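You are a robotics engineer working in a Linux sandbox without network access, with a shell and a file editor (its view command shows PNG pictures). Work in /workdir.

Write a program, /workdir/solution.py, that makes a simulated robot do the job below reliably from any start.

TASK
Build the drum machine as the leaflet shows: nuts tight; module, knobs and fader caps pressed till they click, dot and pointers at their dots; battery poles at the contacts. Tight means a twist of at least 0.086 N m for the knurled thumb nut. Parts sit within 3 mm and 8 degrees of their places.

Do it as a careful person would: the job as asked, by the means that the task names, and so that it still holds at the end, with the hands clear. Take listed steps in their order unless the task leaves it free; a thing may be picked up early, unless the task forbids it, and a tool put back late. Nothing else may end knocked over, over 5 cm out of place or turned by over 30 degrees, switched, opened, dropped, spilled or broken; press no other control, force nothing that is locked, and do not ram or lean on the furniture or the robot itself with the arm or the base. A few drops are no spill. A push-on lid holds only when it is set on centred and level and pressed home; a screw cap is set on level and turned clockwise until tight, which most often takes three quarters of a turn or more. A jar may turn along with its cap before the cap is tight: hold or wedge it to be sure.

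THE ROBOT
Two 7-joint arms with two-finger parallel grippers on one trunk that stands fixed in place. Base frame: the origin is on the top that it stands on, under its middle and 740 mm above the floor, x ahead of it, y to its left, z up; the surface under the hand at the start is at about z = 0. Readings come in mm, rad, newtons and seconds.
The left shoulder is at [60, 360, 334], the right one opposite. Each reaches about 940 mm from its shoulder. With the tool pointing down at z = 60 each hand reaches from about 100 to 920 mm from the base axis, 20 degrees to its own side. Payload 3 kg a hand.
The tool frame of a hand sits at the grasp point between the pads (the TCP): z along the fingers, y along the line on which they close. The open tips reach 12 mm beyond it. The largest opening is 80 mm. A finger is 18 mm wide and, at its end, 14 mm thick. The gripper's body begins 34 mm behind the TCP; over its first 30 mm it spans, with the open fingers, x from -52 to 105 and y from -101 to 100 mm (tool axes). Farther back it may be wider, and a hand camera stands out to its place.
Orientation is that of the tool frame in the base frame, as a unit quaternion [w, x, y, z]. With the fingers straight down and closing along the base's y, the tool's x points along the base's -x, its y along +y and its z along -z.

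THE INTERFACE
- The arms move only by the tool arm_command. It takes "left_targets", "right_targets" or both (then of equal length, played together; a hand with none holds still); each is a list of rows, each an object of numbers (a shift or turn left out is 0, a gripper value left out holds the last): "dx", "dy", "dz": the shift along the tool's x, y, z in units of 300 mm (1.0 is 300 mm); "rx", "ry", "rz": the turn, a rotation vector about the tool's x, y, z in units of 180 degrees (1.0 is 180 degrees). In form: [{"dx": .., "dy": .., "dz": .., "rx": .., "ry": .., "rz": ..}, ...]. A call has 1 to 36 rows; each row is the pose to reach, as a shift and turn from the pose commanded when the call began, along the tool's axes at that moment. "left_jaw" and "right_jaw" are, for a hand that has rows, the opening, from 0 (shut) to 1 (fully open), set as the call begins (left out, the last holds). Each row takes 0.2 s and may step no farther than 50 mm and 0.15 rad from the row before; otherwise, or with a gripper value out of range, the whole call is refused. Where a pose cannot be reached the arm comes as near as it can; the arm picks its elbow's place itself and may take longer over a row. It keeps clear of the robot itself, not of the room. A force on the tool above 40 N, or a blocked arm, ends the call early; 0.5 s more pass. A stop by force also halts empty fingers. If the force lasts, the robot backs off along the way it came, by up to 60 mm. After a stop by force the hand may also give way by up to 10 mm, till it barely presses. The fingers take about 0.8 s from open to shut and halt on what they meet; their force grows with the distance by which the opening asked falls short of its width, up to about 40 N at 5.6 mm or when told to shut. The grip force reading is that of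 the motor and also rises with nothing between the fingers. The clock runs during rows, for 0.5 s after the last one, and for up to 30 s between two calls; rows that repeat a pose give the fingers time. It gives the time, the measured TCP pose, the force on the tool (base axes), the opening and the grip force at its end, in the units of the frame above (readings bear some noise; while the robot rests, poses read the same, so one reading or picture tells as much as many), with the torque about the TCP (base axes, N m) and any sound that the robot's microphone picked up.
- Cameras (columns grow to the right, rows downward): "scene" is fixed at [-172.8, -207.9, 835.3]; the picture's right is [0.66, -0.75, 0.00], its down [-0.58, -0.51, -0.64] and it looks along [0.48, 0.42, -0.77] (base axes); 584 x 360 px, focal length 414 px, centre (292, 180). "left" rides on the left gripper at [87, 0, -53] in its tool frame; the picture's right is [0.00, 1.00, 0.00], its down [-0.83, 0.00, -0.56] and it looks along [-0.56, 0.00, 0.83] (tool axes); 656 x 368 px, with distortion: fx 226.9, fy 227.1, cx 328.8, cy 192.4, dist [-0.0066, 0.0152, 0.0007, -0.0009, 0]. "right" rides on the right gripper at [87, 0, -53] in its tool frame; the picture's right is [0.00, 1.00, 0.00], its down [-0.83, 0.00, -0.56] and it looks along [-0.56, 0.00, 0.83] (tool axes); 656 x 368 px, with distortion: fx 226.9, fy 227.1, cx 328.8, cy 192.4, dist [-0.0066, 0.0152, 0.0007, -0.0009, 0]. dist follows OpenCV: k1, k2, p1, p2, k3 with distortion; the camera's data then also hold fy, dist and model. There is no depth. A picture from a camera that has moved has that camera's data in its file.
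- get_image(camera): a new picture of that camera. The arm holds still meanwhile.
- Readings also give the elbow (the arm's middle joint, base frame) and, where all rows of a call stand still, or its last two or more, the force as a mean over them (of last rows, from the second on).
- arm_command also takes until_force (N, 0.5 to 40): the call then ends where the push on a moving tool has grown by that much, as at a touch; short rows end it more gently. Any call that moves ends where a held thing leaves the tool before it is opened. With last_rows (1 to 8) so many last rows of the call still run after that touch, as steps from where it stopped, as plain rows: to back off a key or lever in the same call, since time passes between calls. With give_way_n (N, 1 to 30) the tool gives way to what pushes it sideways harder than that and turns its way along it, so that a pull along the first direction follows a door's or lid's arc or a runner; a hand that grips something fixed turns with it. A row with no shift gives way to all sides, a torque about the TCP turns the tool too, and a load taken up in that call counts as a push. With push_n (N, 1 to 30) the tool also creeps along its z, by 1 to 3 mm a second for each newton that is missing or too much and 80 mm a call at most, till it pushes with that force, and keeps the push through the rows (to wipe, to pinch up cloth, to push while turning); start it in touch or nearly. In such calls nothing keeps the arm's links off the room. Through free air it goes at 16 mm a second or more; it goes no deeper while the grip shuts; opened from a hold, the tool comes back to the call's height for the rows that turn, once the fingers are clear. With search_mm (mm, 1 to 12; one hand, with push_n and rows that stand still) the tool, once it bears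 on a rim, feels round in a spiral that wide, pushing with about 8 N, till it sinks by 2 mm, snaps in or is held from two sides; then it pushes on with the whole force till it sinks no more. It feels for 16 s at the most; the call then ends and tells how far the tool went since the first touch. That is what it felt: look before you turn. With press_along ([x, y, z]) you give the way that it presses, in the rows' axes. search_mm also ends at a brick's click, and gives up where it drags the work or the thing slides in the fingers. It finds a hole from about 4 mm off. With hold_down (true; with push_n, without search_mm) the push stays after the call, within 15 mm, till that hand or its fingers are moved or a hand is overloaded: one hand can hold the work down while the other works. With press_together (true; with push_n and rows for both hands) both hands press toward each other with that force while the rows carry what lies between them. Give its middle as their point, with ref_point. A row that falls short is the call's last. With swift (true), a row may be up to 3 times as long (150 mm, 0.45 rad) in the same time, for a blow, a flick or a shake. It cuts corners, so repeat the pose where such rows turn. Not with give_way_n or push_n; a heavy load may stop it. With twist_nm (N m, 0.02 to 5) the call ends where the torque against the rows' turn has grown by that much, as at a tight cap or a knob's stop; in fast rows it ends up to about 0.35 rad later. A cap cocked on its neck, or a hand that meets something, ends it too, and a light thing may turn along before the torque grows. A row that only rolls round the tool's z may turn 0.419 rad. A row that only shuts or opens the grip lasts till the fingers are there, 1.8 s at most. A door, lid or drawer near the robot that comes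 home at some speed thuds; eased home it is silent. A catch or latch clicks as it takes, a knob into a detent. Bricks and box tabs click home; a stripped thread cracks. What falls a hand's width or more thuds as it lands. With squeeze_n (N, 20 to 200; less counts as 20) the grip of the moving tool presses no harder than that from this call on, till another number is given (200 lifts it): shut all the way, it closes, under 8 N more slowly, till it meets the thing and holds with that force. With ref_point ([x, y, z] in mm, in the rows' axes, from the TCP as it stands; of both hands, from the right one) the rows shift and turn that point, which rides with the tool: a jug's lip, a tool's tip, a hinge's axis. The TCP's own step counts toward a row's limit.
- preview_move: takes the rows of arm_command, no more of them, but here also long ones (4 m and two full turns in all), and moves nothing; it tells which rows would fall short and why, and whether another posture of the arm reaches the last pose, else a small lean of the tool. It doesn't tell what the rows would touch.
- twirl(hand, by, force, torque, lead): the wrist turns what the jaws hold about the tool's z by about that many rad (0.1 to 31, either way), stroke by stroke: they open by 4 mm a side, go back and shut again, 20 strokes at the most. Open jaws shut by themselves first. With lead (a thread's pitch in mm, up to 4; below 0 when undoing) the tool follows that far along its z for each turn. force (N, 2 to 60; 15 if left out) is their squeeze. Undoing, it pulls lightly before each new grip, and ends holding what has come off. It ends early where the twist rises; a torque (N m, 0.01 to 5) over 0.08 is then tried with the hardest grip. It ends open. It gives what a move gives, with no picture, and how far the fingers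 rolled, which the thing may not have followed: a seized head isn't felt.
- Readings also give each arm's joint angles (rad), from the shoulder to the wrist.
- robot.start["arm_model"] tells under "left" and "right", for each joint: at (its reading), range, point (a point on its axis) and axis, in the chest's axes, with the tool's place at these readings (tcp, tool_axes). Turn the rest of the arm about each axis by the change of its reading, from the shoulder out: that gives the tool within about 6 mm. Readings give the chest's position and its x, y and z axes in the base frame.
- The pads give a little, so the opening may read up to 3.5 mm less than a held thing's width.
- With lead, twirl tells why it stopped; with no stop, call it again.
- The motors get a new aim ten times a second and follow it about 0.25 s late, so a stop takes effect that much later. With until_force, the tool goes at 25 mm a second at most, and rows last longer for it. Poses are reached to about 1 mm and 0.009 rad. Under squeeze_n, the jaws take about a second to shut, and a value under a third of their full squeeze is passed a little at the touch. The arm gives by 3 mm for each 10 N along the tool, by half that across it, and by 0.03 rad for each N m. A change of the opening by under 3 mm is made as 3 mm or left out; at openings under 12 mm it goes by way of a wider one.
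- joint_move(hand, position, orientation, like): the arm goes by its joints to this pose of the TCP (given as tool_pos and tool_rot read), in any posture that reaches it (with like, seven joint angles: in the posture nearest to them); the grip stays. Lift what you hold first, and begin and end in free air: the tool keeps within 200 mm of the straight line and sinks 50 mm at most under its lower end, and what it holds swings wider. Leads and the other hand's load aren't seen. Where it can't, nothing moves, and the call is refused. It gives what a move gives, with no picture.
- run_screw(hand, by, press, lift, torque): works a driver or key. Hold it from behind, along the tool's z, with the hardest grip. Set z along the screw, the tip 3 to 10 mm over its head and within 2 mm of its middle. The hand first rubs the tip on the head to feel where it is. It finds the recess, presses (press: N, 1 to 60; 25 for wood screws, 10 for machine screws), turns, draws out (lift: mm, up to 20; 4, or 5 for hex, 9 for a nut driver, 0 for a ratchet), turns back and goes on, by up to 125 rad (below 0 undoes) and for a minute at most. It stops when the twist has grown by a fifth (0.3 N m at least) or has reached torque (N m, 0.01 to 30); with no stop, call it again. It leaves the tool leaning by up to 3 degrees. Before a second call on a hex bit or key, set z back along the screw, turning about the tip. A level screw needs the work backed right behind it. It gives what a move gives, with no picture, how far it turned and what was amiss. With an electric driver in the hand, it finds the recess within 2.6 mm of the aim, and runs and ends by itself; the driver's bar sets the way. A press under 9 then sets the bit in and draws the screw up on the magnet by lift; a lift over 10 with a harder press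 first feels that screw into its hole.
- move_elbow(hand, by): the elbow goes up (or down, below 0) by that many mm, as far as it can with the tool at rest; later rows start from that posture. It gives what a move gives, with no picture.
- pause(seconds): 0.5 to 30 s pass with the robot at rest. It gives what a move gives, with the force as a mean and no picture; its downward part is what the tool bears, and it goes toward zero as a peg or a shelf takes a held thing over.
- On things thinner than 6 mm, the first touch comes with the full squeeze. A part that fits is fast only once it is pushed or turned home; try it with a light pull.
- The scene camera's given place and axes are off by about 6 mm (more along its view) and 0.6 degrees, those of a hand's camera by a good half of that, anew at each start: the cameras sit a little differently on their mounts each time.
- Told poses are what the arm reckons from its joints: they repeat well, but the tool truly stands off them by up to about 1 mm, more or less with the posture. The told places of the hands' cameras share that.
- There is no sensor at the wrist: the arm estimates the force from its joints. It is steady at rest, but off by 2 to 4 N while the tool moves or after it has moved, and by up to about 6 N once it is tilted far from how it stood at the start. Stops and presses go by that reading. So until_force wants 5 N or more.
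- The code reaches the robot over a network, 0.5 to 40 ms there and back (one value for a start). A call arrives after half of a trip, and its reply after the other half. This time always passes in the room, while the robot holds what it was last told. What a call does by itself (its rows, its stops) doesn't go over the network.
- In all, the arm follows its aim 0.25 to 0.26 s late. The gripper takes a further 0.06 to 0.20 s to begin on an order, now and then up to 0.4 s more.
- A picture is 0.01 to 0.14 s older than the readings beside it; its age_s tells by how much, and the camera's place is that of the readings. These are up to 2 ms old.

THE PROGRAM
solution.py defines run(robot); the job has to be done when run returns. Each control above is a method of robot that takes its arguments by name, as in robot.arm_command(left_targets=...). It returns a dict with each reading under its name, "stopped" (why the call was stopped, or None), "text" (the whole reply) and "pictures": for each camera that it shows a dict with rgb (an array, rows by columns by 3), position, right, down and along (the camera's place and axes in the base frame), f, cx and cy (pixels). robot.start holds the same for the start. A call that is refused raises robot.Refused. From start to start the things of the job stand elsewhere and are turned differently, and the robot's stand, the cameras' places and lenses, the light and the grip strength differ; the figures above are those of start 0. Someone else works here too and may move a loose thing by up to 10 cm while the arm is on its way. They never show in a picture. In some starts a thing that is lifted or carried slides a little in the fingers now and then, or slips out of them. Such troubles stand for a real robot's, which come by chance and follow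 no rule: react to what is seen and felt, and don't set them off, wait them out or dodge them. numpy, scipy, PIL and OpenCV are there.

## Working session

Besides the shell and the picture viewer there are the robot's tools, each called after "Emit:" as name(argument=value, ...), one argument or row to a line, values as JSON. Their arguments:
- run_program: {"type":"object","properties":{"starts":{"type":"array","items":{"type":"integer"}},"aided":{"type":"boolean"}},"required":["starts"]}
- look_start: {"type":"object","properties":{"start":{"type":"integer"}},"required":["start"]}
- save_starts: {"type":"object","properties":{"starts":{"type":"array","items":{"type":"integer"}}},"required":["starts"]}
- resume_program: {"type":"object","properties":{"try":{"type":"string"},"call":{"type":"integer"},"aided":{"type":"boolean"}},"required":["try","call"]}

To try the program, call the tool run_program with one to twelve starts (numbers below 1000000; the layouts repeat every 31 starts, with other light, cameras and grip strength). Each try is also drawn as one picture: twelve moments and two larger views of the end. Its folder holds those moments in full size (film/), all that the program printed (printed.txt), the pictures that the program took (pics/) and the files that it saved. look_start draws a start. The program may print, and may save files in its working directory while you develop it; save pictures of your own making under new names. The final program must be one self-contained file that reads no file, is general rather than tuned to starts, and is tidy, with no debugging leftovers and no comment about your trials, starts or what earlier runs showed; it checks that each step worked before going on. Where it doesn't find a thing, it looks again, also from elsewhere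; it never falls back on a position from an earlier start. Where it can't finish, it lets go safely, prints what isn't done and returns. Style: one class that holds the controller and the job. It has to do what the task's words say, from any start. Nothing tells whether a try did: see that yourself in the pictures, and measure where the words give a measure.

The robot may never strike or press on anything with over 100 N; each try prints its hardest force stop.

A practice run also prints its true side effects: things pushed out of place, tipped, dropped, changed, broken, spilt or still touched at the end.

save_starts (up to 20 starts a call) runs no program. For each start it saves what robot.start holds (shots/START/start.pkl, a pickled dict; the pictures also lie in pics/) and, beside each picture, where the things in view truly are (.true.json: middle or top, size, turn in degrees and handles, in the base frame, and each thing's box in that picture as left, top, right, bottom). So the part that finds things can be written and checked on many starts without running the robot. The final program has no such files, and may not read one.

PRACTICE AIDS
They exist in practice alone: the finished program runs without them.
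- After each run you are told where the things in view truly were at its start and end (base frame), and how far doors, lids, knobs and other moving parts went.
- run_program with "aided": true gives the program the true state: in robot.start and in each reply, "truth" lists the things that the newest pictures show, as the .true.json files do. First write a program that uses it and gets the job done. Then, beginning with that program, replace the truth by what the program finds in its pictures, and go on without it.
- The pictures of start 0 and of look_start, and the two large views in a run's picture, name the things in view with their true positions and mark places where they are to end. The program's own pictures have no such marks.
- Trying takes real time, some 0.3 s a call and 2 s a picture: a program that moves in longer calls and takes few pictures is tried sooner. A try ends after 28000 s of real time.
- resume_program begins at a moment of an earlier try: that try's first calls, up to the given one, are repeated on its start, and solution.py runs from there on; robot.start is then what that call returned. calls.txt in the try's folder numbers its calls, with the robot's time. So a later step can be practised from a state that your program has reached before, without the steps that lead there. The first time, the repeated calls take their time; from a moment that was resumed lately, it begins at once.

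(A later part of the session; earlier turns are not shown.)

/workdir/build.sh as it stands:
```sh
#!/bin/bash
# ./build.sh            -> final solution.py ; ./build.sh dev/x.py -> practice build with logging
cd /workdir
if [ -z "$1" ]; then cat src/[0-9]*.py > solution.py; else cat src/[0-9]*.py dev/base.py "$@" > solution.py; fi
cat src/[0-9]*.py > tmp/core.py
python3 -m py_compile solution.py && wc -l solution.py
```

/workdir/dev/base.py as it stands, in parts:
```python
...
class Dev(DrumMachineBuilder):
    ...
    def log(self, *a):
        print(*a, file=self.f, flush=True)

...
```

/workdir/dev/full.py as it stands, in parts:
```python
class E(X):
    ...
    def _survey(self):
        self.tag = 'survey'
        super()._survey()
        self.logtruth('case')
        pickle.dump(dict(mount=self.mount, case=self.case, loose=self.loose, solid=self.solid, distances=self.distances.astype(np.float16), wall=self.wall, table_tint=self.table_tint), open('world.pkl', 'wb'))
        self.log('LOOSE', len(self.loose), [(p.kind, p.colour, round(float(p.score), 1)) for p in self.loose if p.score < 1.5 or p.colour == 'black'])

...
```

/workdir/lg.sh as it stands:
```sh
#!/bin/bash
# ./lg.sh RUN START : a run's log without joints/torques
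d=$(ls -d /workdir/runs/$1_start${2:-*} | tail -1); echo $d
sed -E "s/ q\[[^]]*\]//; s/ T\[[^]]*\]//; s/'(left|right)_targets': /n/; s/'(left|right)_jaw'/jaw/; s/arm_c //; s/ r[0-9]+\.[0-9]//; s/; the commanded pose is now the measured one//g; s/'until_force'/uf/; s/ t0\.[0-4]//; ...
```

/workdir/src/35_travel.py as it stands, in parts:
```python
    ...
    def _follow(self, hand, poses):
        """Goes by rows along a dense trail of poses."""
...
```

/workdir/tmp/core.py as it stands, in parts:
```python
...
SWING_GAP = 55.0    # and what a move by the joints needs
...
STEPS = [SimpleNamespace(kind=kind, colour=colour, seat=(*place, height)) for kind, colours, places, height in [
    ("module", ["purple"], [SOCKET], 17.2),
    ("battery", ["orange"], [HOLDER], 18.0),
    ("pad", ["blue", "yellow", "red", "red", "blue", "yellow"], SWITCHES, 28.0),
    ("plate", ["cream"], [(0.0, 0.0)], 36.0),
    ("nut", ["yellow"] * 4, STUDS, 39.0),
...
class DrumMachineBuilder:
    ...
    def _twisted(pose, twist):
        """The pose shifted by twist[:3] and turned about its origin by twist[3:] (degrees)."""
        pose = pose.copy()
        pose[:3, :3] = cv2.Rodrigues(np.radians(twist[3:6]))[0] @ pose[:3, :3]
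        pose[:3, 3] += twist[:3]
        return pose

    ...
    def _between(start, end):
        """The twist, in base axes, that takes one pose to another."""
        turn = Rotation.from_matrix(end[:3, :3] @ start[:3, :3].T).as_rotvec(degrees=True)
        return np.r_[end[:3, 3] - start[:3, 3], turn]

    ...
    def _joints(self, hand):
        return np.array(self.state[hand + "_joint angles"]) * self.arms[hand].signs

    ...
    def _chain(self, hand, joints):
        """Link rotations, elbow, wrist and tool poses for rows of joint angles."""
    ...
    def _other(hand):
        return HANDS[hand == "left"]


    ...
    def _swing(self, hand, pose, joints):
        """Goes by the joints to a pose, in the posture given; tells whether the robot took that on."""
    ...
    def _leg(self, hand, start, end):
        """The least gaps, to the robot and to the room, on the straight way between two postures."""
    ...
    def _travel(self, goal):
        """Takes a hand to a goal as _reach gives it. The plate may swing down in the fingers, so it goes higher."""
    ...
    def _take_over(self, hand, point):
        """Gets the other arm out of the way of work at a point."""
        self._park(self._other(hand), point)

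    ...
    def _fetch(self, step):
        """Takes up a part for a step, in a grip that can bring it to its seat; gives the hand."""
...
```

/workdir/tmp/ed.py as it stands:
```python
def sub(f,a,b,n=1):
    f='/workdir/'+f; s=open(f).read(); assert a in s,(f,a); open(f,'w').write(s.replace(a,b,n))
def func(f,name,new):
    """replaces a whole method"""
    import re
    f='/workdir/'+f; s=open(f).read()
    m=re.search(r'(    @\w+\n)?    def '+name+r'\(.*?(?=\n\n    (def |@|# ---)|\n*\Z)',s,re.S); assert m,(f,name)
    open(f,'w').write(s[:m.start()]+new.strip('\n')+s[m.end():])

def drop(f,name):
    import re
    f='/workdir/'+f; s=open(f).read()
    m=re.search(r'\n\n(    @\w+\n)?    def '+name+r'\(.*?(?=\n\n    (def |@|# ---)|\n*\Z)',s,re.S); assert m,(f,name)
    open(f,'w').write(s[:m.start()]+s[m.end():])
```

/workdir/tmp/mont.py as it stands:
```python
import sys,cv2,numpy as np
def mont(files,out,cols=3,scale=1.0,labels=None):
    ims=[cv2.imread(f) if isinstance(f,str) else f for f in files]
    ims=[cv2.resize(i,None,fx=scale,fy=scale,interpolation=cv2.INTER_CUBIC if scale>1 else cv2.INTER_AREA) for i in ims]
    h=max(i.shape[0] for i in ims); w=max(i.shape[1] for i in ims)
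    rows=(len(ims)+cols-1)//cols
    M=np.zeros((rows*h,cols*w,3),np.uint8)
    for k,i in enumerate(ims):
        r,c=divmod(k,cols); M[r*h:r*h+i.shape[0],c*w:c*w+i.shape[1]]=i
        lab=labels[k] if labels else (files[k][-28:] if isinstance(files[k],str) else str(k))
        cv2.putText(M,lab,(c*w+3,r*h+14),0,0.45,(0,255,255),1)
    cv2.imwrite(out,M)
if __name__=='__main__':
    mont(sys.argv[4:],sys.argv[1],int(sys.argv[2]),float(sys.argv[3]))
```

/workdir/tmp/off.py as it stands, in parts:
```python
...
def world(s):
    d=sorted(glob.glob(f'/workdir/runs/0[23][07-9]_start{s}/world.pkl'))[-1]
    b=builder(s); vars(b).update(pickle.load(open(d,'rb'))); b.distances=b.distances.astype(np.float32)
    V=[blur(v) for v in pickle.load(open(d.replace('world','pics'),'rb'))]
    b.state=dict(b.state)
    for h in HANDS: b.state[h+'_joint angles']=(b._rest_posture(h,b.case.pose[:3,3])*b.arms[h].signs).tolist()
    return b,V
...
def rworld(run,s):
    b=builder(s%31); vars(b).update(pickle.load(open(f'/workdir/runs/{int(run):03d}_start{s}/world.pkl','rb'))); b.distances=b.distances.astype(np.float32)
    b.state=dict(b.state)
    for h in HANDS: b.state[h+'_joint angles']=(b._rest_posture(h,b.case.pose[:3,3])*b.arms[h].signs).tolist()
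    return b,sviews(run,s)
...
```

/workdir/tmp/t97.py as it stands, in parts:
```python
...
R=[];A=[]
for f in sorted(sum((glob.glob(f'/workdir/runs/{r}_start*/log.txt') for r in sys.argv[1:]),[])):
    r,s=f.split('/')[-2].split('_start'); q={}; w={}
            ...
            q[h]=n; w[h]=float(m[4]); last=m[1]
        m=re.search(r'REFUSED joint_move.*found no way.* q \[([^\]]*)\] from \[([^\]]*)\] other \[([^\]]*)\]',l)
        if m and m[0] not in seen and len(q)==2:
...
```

Emit:
run_program(
  starts=[126,160],
  aided=true,
)

```text
start 126: the program ran to its end; ended at 158 s after 84 calls; force stops 0; side effects: none; picture: runs/044_start126/film.png
truly, at the start (base frame, mm): drum machine case middle [320.0, 285.0, 26.0], turned -90.0 degrees; square battery middle [466.0, 277.0, 9.0], turned -26.0 degrees; red drum pad middle [480.0, -2.0, 9.0], turned -119.0 degrees; blue drum pad middle [133.0, 79.0, 9.0], turned 62.0 degrees; yellow drum pad middle [109.0, 195.0, 9.0], turned -173.0 degrees; blue drum pad middle [333.0, 44.0, 9.0], turned 121.0 degrees; yellow drum pad middle [198.0, 127.0, 9.0], turned 163.0 degrees; red drum pad middle [488.0, 209.0, 9.0], turned 108.0 degrees; face plate middle [171.0, 625.0, 9.0], turned 91.0 degrees; sound module middle [438.0, 534.0, 8.0], turned -94.0 degrees; knurled thumb nut middle [186.0, 197.0, 6.0], turned -57.0 degrees; knurled thumb nut middle [596.0, 23.0, 6.0], turned -39.0 degrees; knurled thumb nut middle [504.0, 126.0, 6.0], turned 87.0 degrees; knurled thumb nut middle [188.0, 239.0, 6.0], turned -163.0 degrees; black pointer knob middle [395.0, 124.0, 9.0], turned -80.0 degrees; teal pointer knob middle [360.0, -9.0, 9.0], turned 43.0 degrees
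truly, at the end (base frame, mm): drum machine case middle [320.0, 285.0, 26.0], turned -90.0 degrees; square battery middle [466.0, 277.0, 9.0], turned -26.0 degrees; red drum pad middle [480.0, -2.0, 9.0], turned -119.0 degrees; blue drum pad middle [133.0, 79.0, 9.0], turned 62.0 degrees; yellow drum pad middle [109.0, 195.0, 9.0], turned -173.0 degrees; blue drum pad middle [333.0, 44.0, 9.0], turned 121.0 degrees; yellow drum pad middle [198.0, 127.0, 9.0], turned 163.0 degrees; red drum pad middle [488.0, 209.0, 9.0], turned 108.0 degrees; face plate middle [171.0, 625.0, 9.0], turned 91.0 degrees; sound module middle [438.0, 534.0, 8.0], turned -94.0 degrees; knurled thumb nut middle [186.0, 197.0, 6.0], turned -57.0 degrees; knurled thumb nut middle [596.0, 23.0, 6.0], turned -39.0 degrees; knurled thumb nut middle [504.0, 126.0, 6.0], turned 87.0 degrees; knurled thumb nut middle [188.0, 239.0, 6.0], turned -163.0 degrees; black pointer knob middle [395.0, 124.0, 9.0], turned -80.0 degrees; teal pointer knob middle [360.0, -9.0, 9.0], turned 43.0 degrees

start 160: the program ran to its end; ended at 145 s after 81 calls; force stops 0; side effects: none; picture: runs/044_start160/film.png
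truly, at the start (base frame, mm): drum machine case middle [310.0, 31.0, 26.0], turned -90.0 degrees; square battery middle [477.0, 198.0, 9.0], turned 57.0 degrees; red drum pad middle [259.0, -200.0, 9.0], turned -8.0 degrees; blue drum pad middle [153.0, -231.0, 9.0], turned 45.0 degrees; yellow drum pad middle [148.0, -18.0, 9.0], turned 89.0 degrees; blue drum pad middle [235.0, -140.0, 9.0], turned 112.0 degrees; yellow drum pad middle [344.0, -243.0, 9.0], turned -2.0 degrees; red drum pad middle [527.0, -225.0, 9.0], turned 11.0 degrees; face plate middle [275.0, 324.0, 9.0], turned -35.0 degrees; sound module middle [539.0, 363.0, 8.0], turned -86.0 degrees; knurled thumb nut middle [315.0, -161.0, 6.0], turned 88.0 degrees; knurled thumb nut middle [536.0, -362.0, 6.0], turned 61.0 degrees; knurled thumb nut middle [281.0, -261.0, 6.0], turned 92.0 degrees; knurled thumb nut middle [375.0, -163.0, 6.0], turned 127.0 degrees; black pointer knob middle [481.0, 4.0, 9.0], turned 19.0 degrees; teal pointer knob middle [451.0, -274.0, 9.0], turned 102.0 degrees
truly, at the end (base frame, mm): drum machine case middle [310.0, 31.0, 26.0], turned -90.0 degrees; square battery middle [477.0, 198.0, 9.0], turned 57.0 degrees; red drum pad middle [259.0, -200.0, 9.0], turned -8.0 degrees; blue drum pad middle [153.0, -231.0, 9.0], turned 45.0 degrees; yellow drum pad middle [148.0, -18.0, 9.0], turned 89.0 degrees; blue drum pad middle [235.0, -140.0, 9.0], turned 112.0 degrees; yellow drum pad middle [344.0, -243.0, 9.0], turned -2.0 degrees; red drum pad middle [527.0, -225.0, 9.0], turned 11.0 degrees; face plate middle [275.0, 324.0, 9.0], turned -35.0 degrees; sound module middle [539.0, 363.0, 8.0], turned -86.0 degrees; knurled thumb nut middle [315.0, -161.0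, 6.0], turned 88.0 degrees; knurled thumb nut middle [536.0, -362.0, 6.0], turned 61.0 degrees; knurled thumb nut middle [281.0, -261.0, 6.0], turned 92.0 degrees; knurled thumb nut middle [375.0, -163.0, 6.0], turned 127.0 degrees; black pointer knob middle [481.0, 4.0, 9.0], turned 19.0 degrees; teal pointer knob middle [451.0, -274.0, 9.0], turned 102.0 degrees
```

```bash
cd /workdir && for s in 126 160; do echo == $s; grep PROBE runs/044_start$s/log.txt | cut -c7-100; done
```

```text
== 126
from [-0.64  0.1  -0.02  2.5   1.36  0.    0.8 ] 0.05
  direct OK  room 86 rob 150 z 141 drift 0.14
  back OK  room 86 rob 158 z 186 drift 0.03
from [-0.55  0.12 -0.47  2.49  1.41  0.04  0.77] 0.03
  direct OK  room 96 rob 165 z 139 drift 0.07
  back OK  room 96 rob 164 z 185 drift 0.09
from [-0.47 -0.56  0.05  2.59  0.03  1.11  1.22] 0.0
  direct OK  room 97 rob 174 z 185 drift 0.08
  back OK  room 97 rob 174 z 342 drift 0.00
from [-0.48  0.1   0.09  2.5   1.34 -0.01 -0.12] 0.05
  direct OK  room 46 rob 118 z 121 drift 0.01
  back OK  room 47 rob 119 z 187 drift 0.04
from [ 0.18  0.1  -0.08  2.5  -1.36 -0.   -0.87] 0.08
  direct OK  room 41 rob 116 z 78 drift 0.07
  back OK  room 42 rob 117 z 185 drift 0.03
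from [-0.75 -0.3   0.49  2.1   0.14  1.31 -0.07] 0.04
  direct REFUSED room 45 rob 132 z 91 drift 0.91
  share 0.25 OK  room 158 rob 269 z 348 drift 0.08
  share 0.5 OK  room 147 rob 249 z 259 drift 0.13
  share 0.75 OK  room 91 rob 175 z 171 drift 0.18
  share 1 REFUSED room 45 rob 132 z 91 drift 0.36
from [-0.54 -0.12  1.49  1.1  -0.    2.05 -0.  ] 0.01
  direct OK  room 76 rob 123 z 95 drift 0.12
  back OK  room 72 rob 123 z 692 drift 0.00
== 160
from [-0.64  0.1  -0.02  2.5   1.36  0.    0.8 ] 0.04
  direct OK  room 86 rob 150 z 141 drift 0.22
  back OK  room 87 rob 163 z 186 drift 0.01
from [-0.55  0.12 -0.47  2.49  1.41  0.04  0.77] 0.02
  direct OK  room 108 rob 164 z 139 drift 0.06
  back OK  room 109 rob 165 z 185 drift 0.05
from [-0.47 -0.56  0.05  2.59  0.03  1.11  1.22] 0.01
  direct OK  room 160 rob 174 z 185 drift 0.10
  back OK  room 160 rob 173 z 342 drift 0.00
from [-0.48  0.1   0.09  2.5   1.34 -0.01 -0.12] 0.04
  direct OK  room 78 rob 118 z 121 drift 0.02
  back OK  room 78 rob 118 z 187 drift 0.02
from [ 0.18  0.1  -0.08  2.5  -1.36 -0.   -0.87] 0.06
  direct OK  room 16 rob 116 z 78 drift 0.07
  back skip 12 116
from [-0.75 -0.3   0.49  2.1   0.14  1.31 -0.07] 0.05
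  direct REFUSED room 45 rob 132 z 91 drift 0.92
  share 0.25 OK  room 160 rob 269 z 349 drift 0.09
  share 0.5 OK  room 157 rob 249 z 259 drift 0.13
  share 0.75 OK  room 153 rob 175 z 171 drift 0.05
  share 1 REFUSED room 45 rob 132 z 91 drift 0.23
from [-0.54 -0.12  1.49  1.1  -0.    2.05 -0.  ] 0.01
  direct skip -50 123
  share 0.25 OK  room 249 rob 353 z 555 drift 0.01
  share 0.5 OK  room 83 rob 294 z 389 drift 0.04
  share 0.75 skip -30 215
  share 1 skip -50 123
```

```bash
cd /workdir && ./lg.sh 041 121 | sed -E "s/ F\[[^]]*\]//" | awk '/#259 /{f=1} /#268 /{f=0} f' | grep -v "^ fit" | cut -c1-120; cd tmp; cat > t101.py <<'EOF'
from off import *
import re
vec=lambda s:np.array(list(map(float,s.split())))
R=[];A=[]
for f in sorted(sum((glob.glob(f'/workdir/runs/{r}_start*/log.txt') for r in ['040','041','042']),[])):
    r,s=f.split('/')[-2].split('_start'); q={}; w={}; g={}
    if not os.path.exists(f.replace('log.txt','world.pkl')): continue
    b,V=rworld(r,int(s)); b.loose=[]; hand=None; seen=set()
    for l in open(f):
        m=re.match(r' +#(\d+) (\S+) ([lr]) \{.* w([-\d.]+) g(\S+) q\[([^\]]*)\]',l)
        if m:
            h='left' if m[3]=='l' else 'right'; n=vec(m[6])
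            if m[2]=='joint' and len(q)==2 and g[h]>10: A.append((b,s,m[1],h,q[h],n,q[b._other(h)],w[h]))
            q[h]=n; w[h]=float(m[4]); g[h]=float(m[5]); last=m[1]
        m=re.search(r'REFUSED joint_move.*found no way.* q \[([^\]]*)\] from \[([^\]]*)\] other \[([^\]]*)\]',l)
        if m and m[0] not in seen and len(q)==2:
            seen.add(m[0]); fr=vec(m[2]); h=min(q,key=lambda h:np.abs(q[h]-fr).sum())
            if g[h]>10: R.append((b,s,last,h,fr,vec(m[1]),vec(m[3]),w[h]))
def feat(b,s,n,h,a,c,o,w):
    J=np.linspace(a,c,30); T=b._chain(h,J).tool; P=T[:,:3,3]
    tw=b._between(T[0],T[-1]); dv=max(np.linalg.norm(b._between(b._twisted(T[0],tw*k/29),T[k])[3:]) for k in range(30))
    Z=T[:,:3,2]; tilt=np.degrees(np.arccos(-T[:,2,2].clip(-1,1)))
    up=np.einsum('nji,j->ni',T[:,:3,:3],[0,0,1.]); tip=np.degrees(np.arccos((up@up[0]).clip(-1,1)))
    return dv,tip.max(),tip[-1],f"{s}#{n} {h[0]} q5 {a[4]:5.2f}>{c[4]:5.2f} slerpdev {dv:.0f} tip max {tip.max():.0f} end {tip[-1]:.0f} tilt {tilt[0]:2.0f}/{tilt.max():2.0f}/{tilt[-1]:2.0f} w{w:.0f}"
print(len(A),len(R))
for x in R: print('REF',feat(*x)[-1])
F=[feat(*x) for x in A]
for f in sorted(F,key=lambda f:-f[0])[:6]: print('acc',f[-1])
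for f in sorted(F,key=lambda f:-(f[1]-f[2]))[:8]: print('acc',f[-1])
for f in sorted(F,key=lambda f:-(f[1]))[:8]: print('acc',f[-1])
EOF
python3 t101.py
```

```text
 #259 joint r {} -> [271.1 -127.7 153.9] y175.7 t11.5 w32.6 g0.1 t446
 #260 joint r {} -> [82.3 -139.7 130.4] y-146.4 t4.8 w32.6 g0.1 t448
 #261 r {n2} -> [53.5 -178.4 114.7] y-134.9 w32.6 g0.1 t449
 #262 r {n1} -> [53.5 -178. 115. ] y-135.0 w32.6 g0.0 t450
 #263 pic 57 right recover
 #264 r {n1} -> [57.3 -142.4 129.3] y-139.5 t4.4 w32.6 g0.1 t451
 #265 joint r {} -> [135.5 -55.3 153.7] y-155.9 t11.4 w32.6 g0.0 t453
 #266 joint r {} -> [208.3 128.6 184.8] y-168.7 t31.0 w32.6 g0.1 t456
 #267 joint r {} -> [269.4 61.9 146.8] y108.6 w32.6 g0.1 t458
357 31
REF 124#260 l q5  0.03> 1.38 slerpdev 19 tip max 34 end 31 tilt  0/34/31 w56
REF 124#261 l q5  1.41> 2.64 slerpdev 4 tip max 26 end 26 tilt 31/31/15 w56
REF 126#68 l q5  1.05> 1.16 slerpdev 0 tip max 0 end 0 tilt  1/ 1/ 0 w17
REF 126#223 l q5  1.36> 2.69 slerpdev 2 tip max 26 end 26 tilt 31/31/15 w18
REF 126#514 l q5 -1.38>-2.60 slerpdev 2 tip max 31 end 31 tilt 31/31/ 0 w17
REF 126#536 l q5  1.34> 2.79 slerpdev 7 tip max 31 end 31 tilt 31/31/ 0 w17
REF 126#543 l q5  2.58> 1.38 slerpdev 4 tip max 31 end 31 tilt  0/31/31 w17
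REF 126#544 l q5  2.19> 0.08 slerpdev 36 tip max 28 end 28 tilt 31/48/30 w17
REF 126#551 l q5  2.62> 1.38 slerpdev 5 tip max 31 end 31 tilt  0/31/31 w17
REF 126#552 l q5  2.20>-0.08 slerpdev 39 tip max 28 end 28 tilt 31/48/30 w17
REF 126#554 l q5  2.61> 1.18 slerpdev 22 tip max 21 end 1 tilt 33/48/33 w17
REF 126#570 l q5  1.40> 2.78 slerpdev 8 tip max 31 end 31 tilt 31/31/ 0 w17
REF 126#578 l q5  2.62> 1.38 slerpdev 5 tip max 32 end 32 tilt  1/31/31 w17
REF 126#579 l q5  2.13> 0.23 slerpdev 30 tip max 27 end 27 tilt 31/47/29 w17
REF 126#586 l q5  2.65> 1.38 slerpdev 5 tip max 31 end 31 tilt  0/31/31 w17
REF 126#587 l q5  2.20> 0.13 slerpdev 26 tip max 35 end 31 tilt 31/43/ 0 w17
REF 126#589 l q5  2.64> 1.30 slerpdev 24 tip max 23 end 0 tilt 33/51/33 w17
REF 126#591 l q5  2.56> 1.32 slerpdev 18 tip max 17 end 0 tilt 37/50/37 w17
REF 126#592 l q5  2.85> 0.01 slerpdev 31 tip max 48 end 38 tilt 38/38/ 0 w17
REF 126#593 l q5  2.86> 1.38 slerpdev 11 tip max 43 end 43 tilt 38/38/31 w17
REF 126#609 l q5  1.37> 2.78 slerpdev 8 tip max 31 end 31 tilt 31/31/ 0 w17
REF 126#617 l q5  2.61> 1.13 slerpdev 34 tip max 33 end 0 tilt  0/33/ 0 w17
REF 126#617 l q5  2.61> 1.67 slerpdev 13 tip max 32 end 30 tilt  0/33/30 w17
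REF 126#618 l q5  2.72> 0.38 slerpdev 42 tip max 44 end 30 tilt  0/44/30 w17
REF 126#624 l q5  2.73> 1.11 slerpdev 29 tip max 29 end 1 tilt  1/28/ 0 w17
REF 126#628 l q5 -1.36>-2.58 slerpdev 3 tip max 31 end 31 tilt 31/31/ 0 w17
REF 126#634 l q5 -2.57>-0.99 slerpdev 36 tip max 35 end 0 tilt  0/35/ 0 w17
REF 126#639 l q5  0.99> 2.62 slerpdev 34 tip max 33 end 0 tilt  0/33/ 0 w17
REF 126#640 l q5  1.63> 2.62 slerpdev 17 tip max 31 end 31 tilt 31/37/ 0 w17
REF 136#356 l q5  0.62> 1.11 slerpdev 7 tip max 7 end 0 tilt  0/ 7/ 0 w18
REF 136#358 l q5  0.95> 1.23 slerpdev 0 tip max 0 end 0 tilt  1/ 1/ 0 w18
acc 136#82 r q5 -0.03>-0.35 slerpdev 176 tip max 1 end 1 tilt  0/ 1/ 0 w17
acc 117#660 r q5 -0.04> 0.21 slerpdev 174 tip max 75 end 75 tilt 27/48/48 w12
acc 117#654 r q5  0.03>-0.04 slerpdev 174 tip max 27 end 27 tilt  0/27/27 w0
acc 119#289 l q5  0.02> 0.43 slerpdev 174 tip max 31 end 31 tilt  0/30/30 w0
acc 119#775 r q5  0.00>-0.07 slerpdev 174 tip max 1 end 1 tilt  0/ 1/ 1 w18
acc 88#579 r q5  0.02>-0.03 slerpdev 174 tip max 1 end 1 tilt  0/ 0/ 0 w18
acc 126#68 l q5 -0.02> 1.05 slerpdev 11 tip max 10 end 0 tilt  0/10/ 1 w17
acc 126#293 l q5  0.07>-0.64 slerpdev 10 tip max 10 end 1 tilt  0/ 9/ 0 w18
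acc 119#101 l q5  0.05>-0.67 slerpdev 9 tip max 9 end 0 tilt  0/ 9/ 0 w26
acc 119#124 r q5 -1.25>-0.36 slerpdev 9 tip max 9 end 0 tilt  0/ 9/ 0 w28
acc 88#164 l q5  0.01> 0.90 slerpdev 9 tip max 9 end 1 tilt  0/ 9/ 0 w28
acc 101#159 r q5 -0.16> 0.83 slerpdev 9 tip max 8 end 0 tilt  0/ 8/ 0 w28
acc 136#356 l q5 -0.08> 0.62 slerpdev 8 tip max 8 end 0 tilt  0/ 8/ 0 w18
acc 88#114 r q5 -1.14>-0.34 slerpdev 7 tip max 7 end 0 tilt  0/ 7/ 0 w28
acc 117#660 r q5 -0.04> 0.21 slerpdev 174 tip max 75 end 75 tilt 27/48/48 w12
acc 119#426 l q5 -0.90> 0.60 slerpdev 25 tip max 68 end 68 tilt 20/49/49 w28
acc 119#401 l q5 -0.87> 0.62 slerpdev 26 tip max 67 end 67 tilt 20/47/47 w32
acc 119#267 l q5  0.09>-0.03 slerpdev 5 tip max 57 end 57 tilt 27/30/30 w28
acc 78#475 r q5  0.01> 0.58 slerpdev 10 tip max 48 end 48 tilt  0/48/48 w17
acc 119#323 l q5 -0.33> 0.60 slerpdev 5 tip max 48 end 48 tilt  0/48/48 w32
acc 101#196 r q5  0.15>-0.00 slerpdev 8 tip max 48 end 48 tilt 48/48/ 0 w28
acc 101#197 r q5 -0.00>-0.28 slerpdev 6 tip max 47 end 47 tilt  0/47/47 w28
```

```bash
cd /workdir && cat > dev/e24.py <<'EOF'


class P(E):
    def jm(self, hand, q):
        q = np.array(q, float); a = self._joints(hand)
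        leg = self._leg(hand, a, q)
        if leg.room < 15 or leg.robot < 50: return 'skip %.0f %.0f' % (leg.room, leg.robot)
        pose = self._chain(hand, q).tool[0]
        ok = self._swing(hand, pose, q)
        return f"{'OK ' if ok else 'REFUSED'} room {leg.room:.0f} rob {leg.robot:.0f} z {pose[2,3]:.0f} q {self._joints(hand)}"

    def main(self):
        self._survey()
        hand = self._fetch([s for s in STEPS if s.kind == 'cap'][0])
        self._take_over(hand, np.array([400., 0.]))
        mid = self.arms[hand].limits[6].mean(); side = self.arms[hand].side
        for turn, q2, q4, s in [(0, -.2, 2.5, 1), (0, -.2, 2.5, -1), (-.5, .1, 2.5, side)]:
            A = np.array([side * turn, q2, 0, q4, s * 1.38, 0, mid])
            try:
                self._travel(SimpleNamespace(hand=hand, joints=A, pose=self._chain(hand, A).tool[0]))
                self.log('PROBE from', hand, self._joints(hand))
                def to(q5, q6):
                    B = A.copy(); B[4:6] = s * q5, q6
                    r = self.jm(hand, B); self.log('PROBE  to', q5, q6, r); return r.startswith('OK')
                if to(2.75, -.5): to(1.38, 0)
                for q5, q6 in ((1.7, -.12), (2.0, -.25), (2.35, -.4), (2.75, -.5)): to(q5, q6)
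                if not to(1.38, 0):
                    for q5, q6 in ((2.35, -.4), (2.0, -.25), (1.7, -.12), (1.38, 0)): to(q5, q6)
            except self.Trouble as e:
                self.log('PROBE trouble', e)
                if self.lost: return


JOB = P
EOF
./build.sh dev/xlib.py dev/full.py dev/e24.py
```

```text
2502 solution.py
```

Emit:
run_program(
  starts=[126,160],
  aided=true,
)

```text
start 126: the program ran to its end; ended at 153 s after 100 calls; force stops 0; side effects: dm cap0 is still touched; picture: runs/045_start126/film.png
truly, at the start (base frame, mm): drum machine case middle [320.0, 285.0, 26.0], turned -90.0 degrees; square battery middle [466.0, 277.0, 9.0], turned -26.0 degrees; red drum pad middle [480.0, -2.0, 9.0], turned -119.0 degrees; blue drum pad middle [133.0, 79.0, 9.0], turned 62.0 degrees; yellow drum pad middle [109.0, 195.0, 9.0], turned -173.0 degrees; blue drum pad middle [333.0, 44.0, 9.0], turned 121.0 degrees; yellow drum pad middle [198.0, 127.0, 9.0], turned 163.0 degrees; red drum pad middle [488.0, 209.0, 9.0], turned 108.0 degrees; face plate middle [171.0, 625.0, 9.0], turned 91.0 degrees; sound module middle [438.0, 534.0, 8.0], turned -94.0 degrees; knurled thumb nut middle [186.0, 197.0, 6.0], turned -57.0 degrees; knurled thumb nut middle [596.0, 23.0, 6.0], turned -39.0 degrees; knurled thumb nut middle [504.0, 126.0, 6.0], turned 87.0 degrees; knurled thumb nut middle [188.0, 239.0, 6.0], turned -163.0 degrees; black pointer knob middle [395.0, 124.0, 9.0], turned -80.0 degrees; teal pointer knob middle [360.0, -9.0, 9.0], turned 43.0 degrees
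truly, at the end (base frame, mm): drum machine case middle [320.0, 285.0, 26.0], turned -90.0 degrees; square battery middle [466.0, 277.0, 9.0], turned -26.0 degrees; red drum pad middle [480.0, -2.0, 9.0], turned -119.0 degrees; blue drum pad middle [133.0, 79.0, 9.0], turned 62.0 degrees; yellow drum pad middle [109.0, 195.0, 9.0], turned -173.0 degrees; blue drum pad middle [333.0, 44.0, 9.0], turned 121.0 degrees; yellow drum pad middle [198.0, 127.0, 9.0], turned 163.0 degrees; red drum pad middle [488.0, 209.0, 9.0], turned 108.0 degrees; face plate middle [171.0, 625.0, 9.0], turned 91.0 degrees; sound module middle [438.0, 534.0, 8.0], turned -94.0 degrees; knurled thumb nut middle [186.0, 197.0, 6.0], turned -57.0 degrees; knurled thumb nut middle [596.0, 23.0, 6.0], turned -39.0 degrees; knurled thumb nut middle [504.0, 126.0, 6.0], turned 87.0 degrees; knurled thumb nut middle [188.0, 239.0, 6.0], turned -163.0 degrees; black pointer knob middle [395.0, 124.0, 9.0], turned -80.0 degrees; teal pointer knob middle [360.0, -9.0, 9.0], turned 43.0 degrees

start 160: the program ran to its end; ended at 145 s after 95 calls; force stops 0; side effects: dm cap1 is still touched; picture: runs/045_start160/film.png
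truly, at the start (base frame, mm): drum machine case middle [310.0, 31.0, 26.0], turned -90.0 degrees; square battery middle [477.0, 198.0, 9.0], turned 57.0 degrees; red drum pad middle [259.0, -200.0, 9.0], turned -8.0 degrees; blue drum pad middle [153.0, -231.0, 9.0], turned 45.0 degrees; yellow drum pad middle [148.0, -18.0, 9.0], turned 89.0 degrees; blue drum pad middle [235.0, -140.0, 9.0], turned 112.0 degrees; yellow drum pad middle [344.0, -243.0, 9.0], turned -2.0 degrees; red drum pad middle [527.0, -225.0, 9.0], turned 11.0 degrees; face plate middle [275.0, 324.0, 9.0], turned -35.0 degrees; sound module middle [539.0, 363.0, 8.0], turned -86.0 degrees; knurled thumb nut middle [315.0, -161.0, 6.0], turned 88.0 degrees; knurled thumb nut middle [536.0, -362.0, 6.0], turned 61.0 degrees; knurled thumb nut middle [281.0, -261.0, 6.0], turned 92.0 degrees; knurled thumb nut middle [375.0, -163.0, 6.0], turned 127.0 degrees; black pointer knob middle [481.0, 4.0, 9.0], turned 19.0 degrees; teal pointer knob middle [451.0, -274.0, 9.0], turned 102.0 degrees
truly, at the end (base frame, mm): drum machine case middle [310.0, 31.0, 26.0], turned -90.0 degrees; square battery middle [477.0, 198.0, 9.0], turned 57.0 degrees; red drum pad middle [259.0, -200.0, 9.0], turned -8.0 degrees; blue drum pad middle [153.0, -231.0, 9.0], turned 45.0 degrees; yellow drum pad middle [148.0, -18.0, 9.0], turned 89.0 degrees; blue drum pad middle [235.0, -140.0, 9.0], turned 112.0 degrees; yellow drum pad middle [344.0, -243.0, 9.0], turned -2.0 degrees; red drum pad middle [527.0, -225.0, 9.0], turned 11.0 degrees; face plate middle [275.0, 324.0, 9.0], turned -35.0 degrees; knurled thumb nut middle [315.0, -161.0, 6.0], turned 88.0 degrees; knurled thumb nut middle [536.0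, -362.0, 6.0], turned 61.0 degrees; knurled thumb nut middle [281.0, -261.0, 6.0], turned 92.0 degrees; knurled thumb nut middle [375.0, -163.0, 6.0], turned 127.0 degrees; black pointer knob middle [481.0, 4.0, 9.0], turned 19.0 degrees; teal pointer knob middle [451.0, -274.0, 9.0], turned 102.0 degrees; black pointer knob middle [461.0, -60.0, 9.0], turned -101.0 degrees
```

```bash
cd /workdir && for s in 126 160; do echo == $s; grep PROBE runs/045_start$s/log.txt | cut -c7-120; done
```

```text
== 126
from right [ 0.06 -0.2  -0.06  2.51  1.33 -0.01 -0.74]
 to 2.75 -0.5 REFUSED room 88 rob 176 z 251 q [ 0.06 -0.2  -0.06  2.51  1.33 -0.01 -0.74]
 to 1.7 -0.12 OK  room 88 rob 247 z 325 q [ 0.   -0.2  -0.    2.5   1.68 -0.12 -0.77]
 to 2.0 -0.25 OK  room 105 rob 221 z 304 q [ 0.06 -0.21 -0.05  2.53  1.88 -0.25 -0.67]
 to 2.35 -0.4 OK  room 117 rob 199 z 277 q [ 0.1  -0.21 -0.09  2.51  2.29 -0.41 -0.73]
 to 2.75 -0.5 OK  room 95 rob 176 z 251 q [ 0.07 -0.2  -0.07  2.5   2.72 -0.5  -0.76]
 to 1.38 0 REFUSED room 87 rob 176 z 340 q [ 0.07 -0.2  -0.07  2.5   2.72 -0.5  -0.76]
 to 2.35 -0.4 OK  room 95 rob 176 z 277 q [ 0.01 -0.2  -0.01  2.5   2.36 -0.4  -0.81]
 to 2.0 -0.25 OK  room 117 rob 198 z 304 q [-0.07 -0.2   0.06  2.48  2.06 -0.24 -0.84]
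 to 1.7 -0.12 OK  room 106 rob 222 z 325 q [-0.02 -0.2   0.02  2.49  1.72 -0.12 -0.8 ]
 to 1.38 0 OK  room 87 rob 247 z 340 q [-0.01 -0.2   0.01  2.5   1.4   0.   -0.8 ]
from right [-0.03 -0.2   0.03  2.51 -1.33 -0.01 -0.83]
 to 2.75 -0.5 REFUSED room 87 rob 159 z 251 q [-0.03 -0.2   0.03  2.51 -1.33 -0.01 -0.83]
 to 1.7 -0.12 OK  room 87 rob 160 z 325 q [-0.04 -0.2   0.04  2.5  -1.69 -0.13 -0.79]
 to 2.0 -0.25 OK  room 107 rob 161 z 304 q [-0.09 -0.2   0.08  2.52 -1.93 -0.27 -0.85]
 to 2.35 -0.4 OK  room 129 rob 161 z 277 q [-0.07 -0.21  0.05  2.51 -2.31 -0.41 -0.83]
 to 2.75 -0.5 OK  room 113 rob 173 z 251 q [-0.03 -0.2   0.02  2.5  -2.73 -0.5  -0.8 ]
 to 1.38 0 REFUSED room 87 rob 161 z 340 q [-0.03 -0.2   0.02  2.5  -2.73 -0.5  -0.8 ]
 to 2.35 -0.4 OK  room 113 rob 177 z 277 q [ 0.06 -0.2  -0.06  2.5  -2.36 -0.39 -0.78]
 to 2.0 -0.25 OK  room 129 rob 166 z 304 q [ 0.   -0.2   0.    2.49 -2.02 -0.25 -0.77]
 to 1.7 -0.12 OK  room 106 rob 161 z 325 q [ 0.   -0.2   0.    2.5  -1.7  -0.12 -0.79]
 to 1.38 0 OK  room 87 rob 160 z 340 q [ 0.01 -0.2  -0.01  2.5  -1.38  0.   -0.79]
from right [ 0.47  0.1   0.02  2.5  -1.37  0.   -0.79]
 to 2.75 -0.5 REFUSED room 32 rob 160 z 150 q [ 0.47  0.1   0.02  2.5  -1.37  0.   -0.79]
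 to 1.7 -0.12 OK  room 39 rob 161 z 179 q [ 0.48  0.1   0.02  2.51 -1.66 -0.12 -0.82]
 to 2.0 -0.25 OK  room 39 rob 159 z 171 q [ 0.52  0.09 -0.04  2.52 -1.92 -0.26 -0.87]
 to 2.35 -0.4 OK  room 37 rob 159 z 161 q [ 0.61  0.1  -0.11  2.5  -2.33 -0.41 -0.81]
 to 2.75 -0.5 OK  room 32 rob 176 z 150 q [ 0.64  0.1  -0.15  2.5  -2.72 -0.5  -0.82]
 to 1.38 0 REFUSED room 32 rob 161 z 185 q [ 0.64  0.1  -0.15  2.5  -2.72 -0.5  -0.82]
 to 2.35 -0.4 OK  room 32 rob 177 z 161 q [ 0.6   0.1  -0.1   2.5  -2.34 -0.41 -0.8 ]
 to 2.0 -0.25 OK  room 38 rob 166 z 171 q [ 0.54  0.1  -0.05  2.5  -1.98 -0.26 -0.81]
 to 1.7 -0.12 OK  room 39 rob 161 z 179 q [ 0.55  0.1  -0.05  2.49 -1.74 -0.12 -0.74]
 to 1.38 0 OK  room 39 rob 162 z 185 q [ 0.55  0.1  -0.05  2.5  -1.4  -0.01 -0.77]
== 160
from left [-0.01 -0.2   0.01  2.5   1.38  0.01  0.78]
 to 2.75 -0.5 REFUSED room 96 rob 185 z 251 q [-0.01 -0.2   0.01  2.5   1.38  0.01  0.78]
 to 1.7 -0.12 OK  room 96 rob 247 z 325 q [-0.   -0.2   0.    2.5   1.7  -0.12  0.78]
 to 2.0 -0.25 OK  room 107 rob 221 z 304 q [ 0.05 -0.21 -0.04  2.52  1.92 -0.26  0.87]
 to 2.35 -0.4 OK  room 129 rob 199 z 277 q [ 0.05 -0.2  -0.05  2.51  2.32 -0.41  0.81]
 to 2.75 -0.5 OK  room 166 rob 185 z 251 q [ 0.04 -0.2  -0.03  2.5   2.73 -0.5   0.81]
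 to 1.38 0 REFUSED room 97 rob 184 z 340 q [ 0.04 -0.2  -0.03  2.5   2.73 -0.5   0.81]
 to 2.35 -0.4 OK  room 166 rob 184 z 277 q [-0.04 -0.2   0.04  2.49  2.37 -0.4   0.76]
 to 2.0 -0.25 OK  room 129 rob 199 z 304 q [ 0.02 -0.2  -0.01  2.5   2.   -0.26  0.79]
 to 1.7 -0.12 OK  room 107 rob 222 z 325 q [ 0.02 -0.2  -0.02  2.49  1.74 -0.13  0.74]
 to 1.38 0 OK  room 97 rob 246 z 340 q [ 0.02 -0.2  -0.02  2.5   1.37  0.    0.79]
from left [-0.05 -0.2   0.05  2.5  -1.38 -0.    0.8 ]
 to 2.75 -0.5 REFUSED room 96 rob 161 z 251 q [-0.05 -0.2   0.05  2.5  -1.38 -0.    0.8 ]
 to 1.7 -0.12 OK  room 96 rob 161 z 325 q [-0.05 -0.2   0.05  2.5  -1.7  -0.13  0.79]
 to 2.0 -0.25 OK  room 97 rob 162 z 304 q [-0.08 -0.2   0.07  2.52 -1.94 -0.26  0.72]
 to 2.35 -0.4 OK  room 110 rob 161 z 277 q [-0.05 -0.2   0.04  2.51 -2.3  -0.41  0.73]
 to 2.75 -0.5 OK  room 125 rob 173 z 251 q [-0.07 -0.2   0.05  2.5  -2.72 -0.5   0.76]
 to 1.38 0 REFUSED room 97 rob 161 z 340 q [-0.07 -0.2   0.05  2.5  -2.72 -0.5   0.76]
 to 2.35 -0.4 OK  room 125 rob 175 z 277 q [ 0.01 -0.2  -0.01  2.5  -2.35 -0.4   0.79]
 to 2.0 -0.25 OK  room 109 rob 166 z 304 q [ 0.06 -0.2  -0.05  2.48 -2.07 -0.24  0.86]
 to 1.7 -0.12 OK  room 97 rob 161 z 325 q [ 0.02 -0.2  -0.02  2.5  -1.73 -0.12  0.81]
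 to 1.38 0 OK  room 96 rob 161 z 340 q [ 0.03 -0.2  -0.02  2.5  -1.36  0.01  0.77]
from left [-0.48  0.1  -0.02  2.5   1.38 -0.01  0.79]
 to 2.75 -0.5 REFUSED room 119 rob 178 z 150 q [-0.48  0.1  -0.02  2.5   1.38 -0.01  0.79]
 to 1.7 -0.12 OK  room 119 rob 247 z 179 q [-0.48  0.1  -0.02  2.5   1.69 -0.12  0.79]
 to 2.0 -0.25 OK  room 141 rob 221 z 171 q [-0.51  0.09  0.02  2.52  1.91 -0.25  0.89]
 to 2.35 -0.4 OK  room 138 rob 199 z 161 q [-0.58  0.1   0.09  2.5   2.32 -0.41  0.82]
 to 2.75 -0.5 OK  room 128 rob 178 z 150 q [-0.62  0.1   0.13  2.5   2.72 -0.5   0.82]
 to 1.38 0 REFUSED room 119 rob 178 z 185 q [-0.62  0.1   0.13  2.5   2.72 -0.5   0.82]
 to 2.35 -0.4 OK  room 128 rob 178 z 161 q [-0.58  0.1   0.09  2.5   2.33 -0.4   0.81]
 to 2.0 -0.25 OK  room 137 rob 198 z 171 q [-0.55  0.1   0.05  2.49  2.01 -0.26  0.78]
 to 1.7 -0.12 OK  room 141 rob 222 z 179 q [-0.54  0.1   0.04  2.5   1.71 -0.12  0.78]
 to 1.38 0 OK  room 119 rob 247 z 185 q [-0.53  0.1   0.02  2.5   1.36  0.    0.8 ]
```

```bash
cd /workdir && python3 - <<'EOF'
import sys; sys.path.insert(0,'/workdir/tmp')
from ed import *
func('src/35_travel.py','_cover','''
    def _cover(self, hand, leg):
        """Goes along a leg: by the joints, as far at a time as the robot takes on, and close to the robot by rows."""
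        def first(flags, since):
            return since + np.argmax(np.r_[flags[since:], True])

        clear, reached, last = leg.gaps > SWING_GAP, 0, len(leg.gaps) - 1
        while reached < last:
            ahead, shortest = first(~clear, reached) - 1, min(last, 3)
            while ahead - reached >= shortest and not self._swing(hand, leg.tools[ahead], leg.joints[ahead]):
                ahead = (reached + ahead) // 2
            if ahead - reached < shortest:
                ahead = min(first(clear, reached + 5), last)
                self._follow(hand, leg.tools[reached + 1:ahead + 1])
            reached = ahead
''')
EOF
sed -E "s/ T\[[^]]*\]//; s/ F\[[^]]*\]//; s/'(left|right)_targets': /n/; s/arm_c //; s/ r[0-9]+\.[0-9]//; s/ +/ /g; s/@.*//" runs/042_start126/log.txt | awk '/pic 112 /{f=1} f' | grep -v "^ fit" | head -48 | cut -c1-190
```

```text
 #645 pic 112 left seat nut
 HOLD nut [-0.11 0.07 0.26 0. 0. -0. ]
 #646 l {'until_force': 12, n3} -> [244.5 377.3 65.8] y-120.7 t0.5 w16.8 g33.0 q[-0.36 0.15 0.68 2.87 2.61 -0.19 -0.2 ] t1171 
 ALIGNED [-0.21 0.13 -0.37 0.1 -0.1 -0.16]
 #647 l {'until_force': 9, n5} -> [243.9 377.9 58.6] y-120.7 t0.5 w16.8 g32.7 q[-0.21 0.16 0.56 2.88 2.52 -0.15 -0.07] t1172 STOP stopped in row 5 (left hand): the force on the tool changed 
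 INSERTED nut foot-rest 0.7 off [-0.39 0.47 5.17 -0.1 0.1 0.16]
 #648 l {n1, 'left_jaw': 26.4} -> [243.9 377.9 58.5] y-120.7 t0.5 w26.9 g0.0 q[-0.21 0.16 0.56 2.88 2.52 -0.15 -0.07] t1173 
 #649 l {n1} -> [243.9 377.7 56.2] y-120.8 t0.1 w26.9 g0.0 q[-0.19 0.16 0.54 2.89 2.51 -0.14 -0.06] t1174 
 #650 l {'squeeze_n': 20, n7, 'left_jaw': 0.0} -> [243.8 377.9 55.8] y134.1 t0.1 w17.2 g19.4 q[-0.07 0.17 0.36 2.86 2.71 -0.14 1.51] t1176 
 #651 l {n6, 'left_jaw': 26.4} -> [243.6 377.6 55.3] y-172.7 t0.4 w27.0 g0.0 q[-0.26 0.16 0.65 2.92 2.37 -0.14 1.03] t1178 STOP stopped in row 5 (left hand): the arm was blocked (arm near th
TROUBLE attempt the left hand did not arrive: stopped in row 5 (left hand): the arm was blocked (arm near the robot's body); the commanded pose is now the measured one 
 #652 l {n1, 'left_jaw': 32.0} -> [243.6 377.6 55.2] y-172.7 t0.4 w32.1 g0.1 q[-0.25 0.16 0.65 2.92 2.37 -0.14 1.03] t1179 stops so far: 1
 #653 l {n4} -> [243.8 378.2 91.5] y-172.5 t0.2 w32.1 g0.0 q[-1.03 0.08 1.24 2.85 2.86 -0.28 0.35] t1180 left hand out of reach, approached as far as the arm can: row 2 (row 2: the arm would
 #654 l {n3} -> [243.8 378.1 91.4] y-172.7 t0.4 w32.1 g0.0 q[-1.03 0.08 1.24 2.85 2.86 -0.28 0.35] t1181 left hand out of reach, approached as far as the arm can: row 1 (row 1: the arm would
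STEP 12 nut yellow t1181 real 1806 call 654
REGRIP
 #655 l {n1} -> [274.3 358.6 94.4] y-172.2 t0.7 w32.1 g0.0 q[-1.02 0.15 1.14 2.78 2.73 -0.33 0.37] t1182 stops so far: 1
 #656 joint l {} -> [314.4 308.4 91.3] y-172.5 t0.6 w32.1 g0.0 q[-1.02 0.27 0.98 2.65 2.55 -0.4 0.37] t1183 stops so far: 1
 #657 joint l {} -> [364.4 426.9 176.4] y-142.6 t0.2 w32.1 g0.0 q[-0.71 -0.81 1.13 2.91 0.96 0.93 2.03] t1186 stops so far: 1
 #658 joint l {} -> [335.5 671. 600.1] y-17.5 t0.3 w32.1 g0.1 q[-0.37 -0.62 0.76 1.73 0.43 1.86 0.73] t1188 stops so far: 1
 #659 joint l {} -> [283.4 729.1 717.8] y54.3 t5.2 w32.1 g0.0 q[ 0.11 -0.12 0.84 1.1 -0. 2.12 -0. ] t1190 stops so far: 1
 #660 joint r {} -> [ 509.2 -233.8 501.1] y87.7 t0.3 w24.7 g0.1 q[ 0.86 -0.34 -0.49 1.95 -0.16 1.49 -1.12] t1194 stops so far: 1
 #661 joint r {} -> [331.1 319.2 159.8] y-166.4 t0.4 w24.7 g0.0 q[ 0.58 1. 0.91 1.35 -0.8 1.18 -1.81] t1197 stops so far: 1
 #662 joint r {} -> [279.8 355.4 128.9] y-157.2 t0.3 w24.7 g0.1 q[ 0.65 1.19 1.05 1.23 -1.01 1.25 -1.85] t1198 stops so far: 1
 #663 r {n2} -> [244.2 377.4 89.6] y-150.9 t0.6 w24.7 g0.0 q[ 0.71 1.4 1.22 1.1 -1.25 1.35 -1.9 ] t1200 stops so far: 1
 #664 r {n1} -> [244.4 377.3 89.6] y-151.0 t0.5 w24.7 g0.0 q[ 0.71 1.4 1.22 1.1 -1.25 1.35 -1.9 ] t1200 stops so far: 1
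 #665 pic 113 right regrip nut
 ONSEAT nut [-0.13 0.23 4.49 0. 0. 0. ]
 #666 r {'until_force': 12, n3, 'right_jaw': 26.4} -> [242.3 378.3 58.7] y-150.9 t0.3 w27.5 g0.1 q[ 0.73 1.43 1.18 1.09 -1.26 1.3 -1.9 ] t1202 stops so far: 1
 #667 r {'squeeze_n': 200, n1, 'right_jaw': 0.0} -> [242.8 377.8 58.7] y-150.9 t0.3 w16.7 g32.9 q[ 0.73 1.43 1.18 1.09 -1.26 1.3 -1.9 ] t1203 stops so far: 1
 #668 pic 114 right grasp nut
 HELD [ 0.65 0.25 15.08] y-59.8 t0.3
 #669 r {n1, 'right_jaw': 26.4} -> [242. 378.3 58.6] y-151.0 t0.2 w26.5 g0.0 q[ 0.72 1.44 1.18 1.1 -1.26 1.29 -1.9 ] t1204 stops so far: 1
 #670 r {n1} -> [242.1 378.4 55.3] y-151.0 t0.2 w26.5 g0.0 q[ 0.73 1.44 1.18 1.09 -1.26 1.29 -1.9 ] t1205 stops so far: 1
 #671 r {'squeeze_n': 20, n5, 'right_jaw': 0.0} -> [243.4 378.7 56. ] y143.7 t0.1 w16.8 g19.8 q[ 0.74 1.41 1.14 1.09 -1.22 1.27 -0.77] t1207 stops so far: 1
 #672 r {n5, 'right_jaw': 26.4} -> [242.2 378.1 55.9] y-135.8 t0.0 w26.9 g0.1 q[ 0.72 1.45 1.2 1.09 -1.29 1.3 -2.16] t1209 stops so far: 1
 #673 r {'squeeze_n': 20, n6, 'right_jaw': 0.0} -> [243.4 378.5 55.7] y143.9 t0.2 w16.8 g18.2 q[ 0.74 1.41 1.14 1.09 -1.22 1.27 -0.77] t1211 stops so far: 1
 #674 r {n5, 'right_jaw': 26.4} -> [243.2 378.3 56. ] y-135.8 t0.0 w26.9 g0.0 q[ 0.72 1.46 1.21 1.09 -1.29 1.31 -2.16] t1213 stops so far: 1
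 #675 r {'squeeze_n': 20, n6, 'right_jaw': 0.0} -> [243.2 378.7 55.7] y143.7 t0.2 w17.2 g19.3 q[ 0.74 1.42 1.14 1.09 -1.22 1.27 -0.77] t1215 stops so far: 1
 #676 r {n5, 'right_jaw': 26.4} -> [242.7 378. 55.8] y-136.0 t0.0 w26.2 g0.1 q[ 0.72 1.45 1.2 1.09 -1.29 1.31 -2.16] t1217 stops so far: 1
 #677 r {'squeeze_n': 20, n6, 'right_jaw': 0.0} -> [242.8 379. 55.7] y143.8 t0.1 w17.3 g18.7 q[ 0.74 1.42 1.14 1.09 -1.22 1.27 -0.77] t1219 stops so far: 1
 #678 r {n5, 'right_jaw': 26.4} -> [243.1 378.2 56.1] y-135.6 t0.1 w26.4 g0.0 q[ 0.72 1.45 1.2 1.09 -1.29 1.3 -2.17] t1221 stops so far: 1
 #679 r {'squeeze_n': 20, n6, 'right_jaw': 0.0} -> [243.4 378.3 55.8] y143.6 t0.1 w17.3 g18.3 q[ 0.74 1.42 1.14 1.09 -1.22 1.27 -0.77] t1223 stops so far: 1
 #680 r {n5, 'right_jaw': 26.4} -> [242.9 377.8 55.8] y-135.7 t0.1 w26.4 g0.0 q[ 0.72 1.45 1.2 1.09 -1.29 1.3 -2.16] t1225 stops so far: 1
 #681 r {'squeeze_n': 20, n6, 'right_jaw': 0.0} -> [243. 378.6 55.6] y143.7 t0.1 w16.8 g17.9 q[ 0.74 1.42 1.14 1.09 -1.22 1.27 -0.77] t1228 stops so far: 1
 #682 r {n5, 'right_jaw': 26.4} -> [243.1 377.8 55.9] y-135.8 t0.3 w26.9 g0.0 q[ 0.72 1.45 1.19 1.1 -1.28 1.29 -2.16] t1229 stops so far: 1
 #683 r {'squeeze_n': 20, n6, 'right_jaw': 0.0} -> [243.1 378.6 55.7] y143.6 t0.1 w16.8 g18.8 q[ 0.74 1.41 1.13 1.09 -1.21 1.27 -0.77] t1232 stops so far: 1
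 #684 r {n5, 'right_jaw': 26.4} -> [242.1 378.7 56.3] y-135.5 t0.2 w26.9 g0.0 q[ 0.73 1.45 1.2 1.08 -1.28 1.31 -2.17] t1234 stops so far: 1
```

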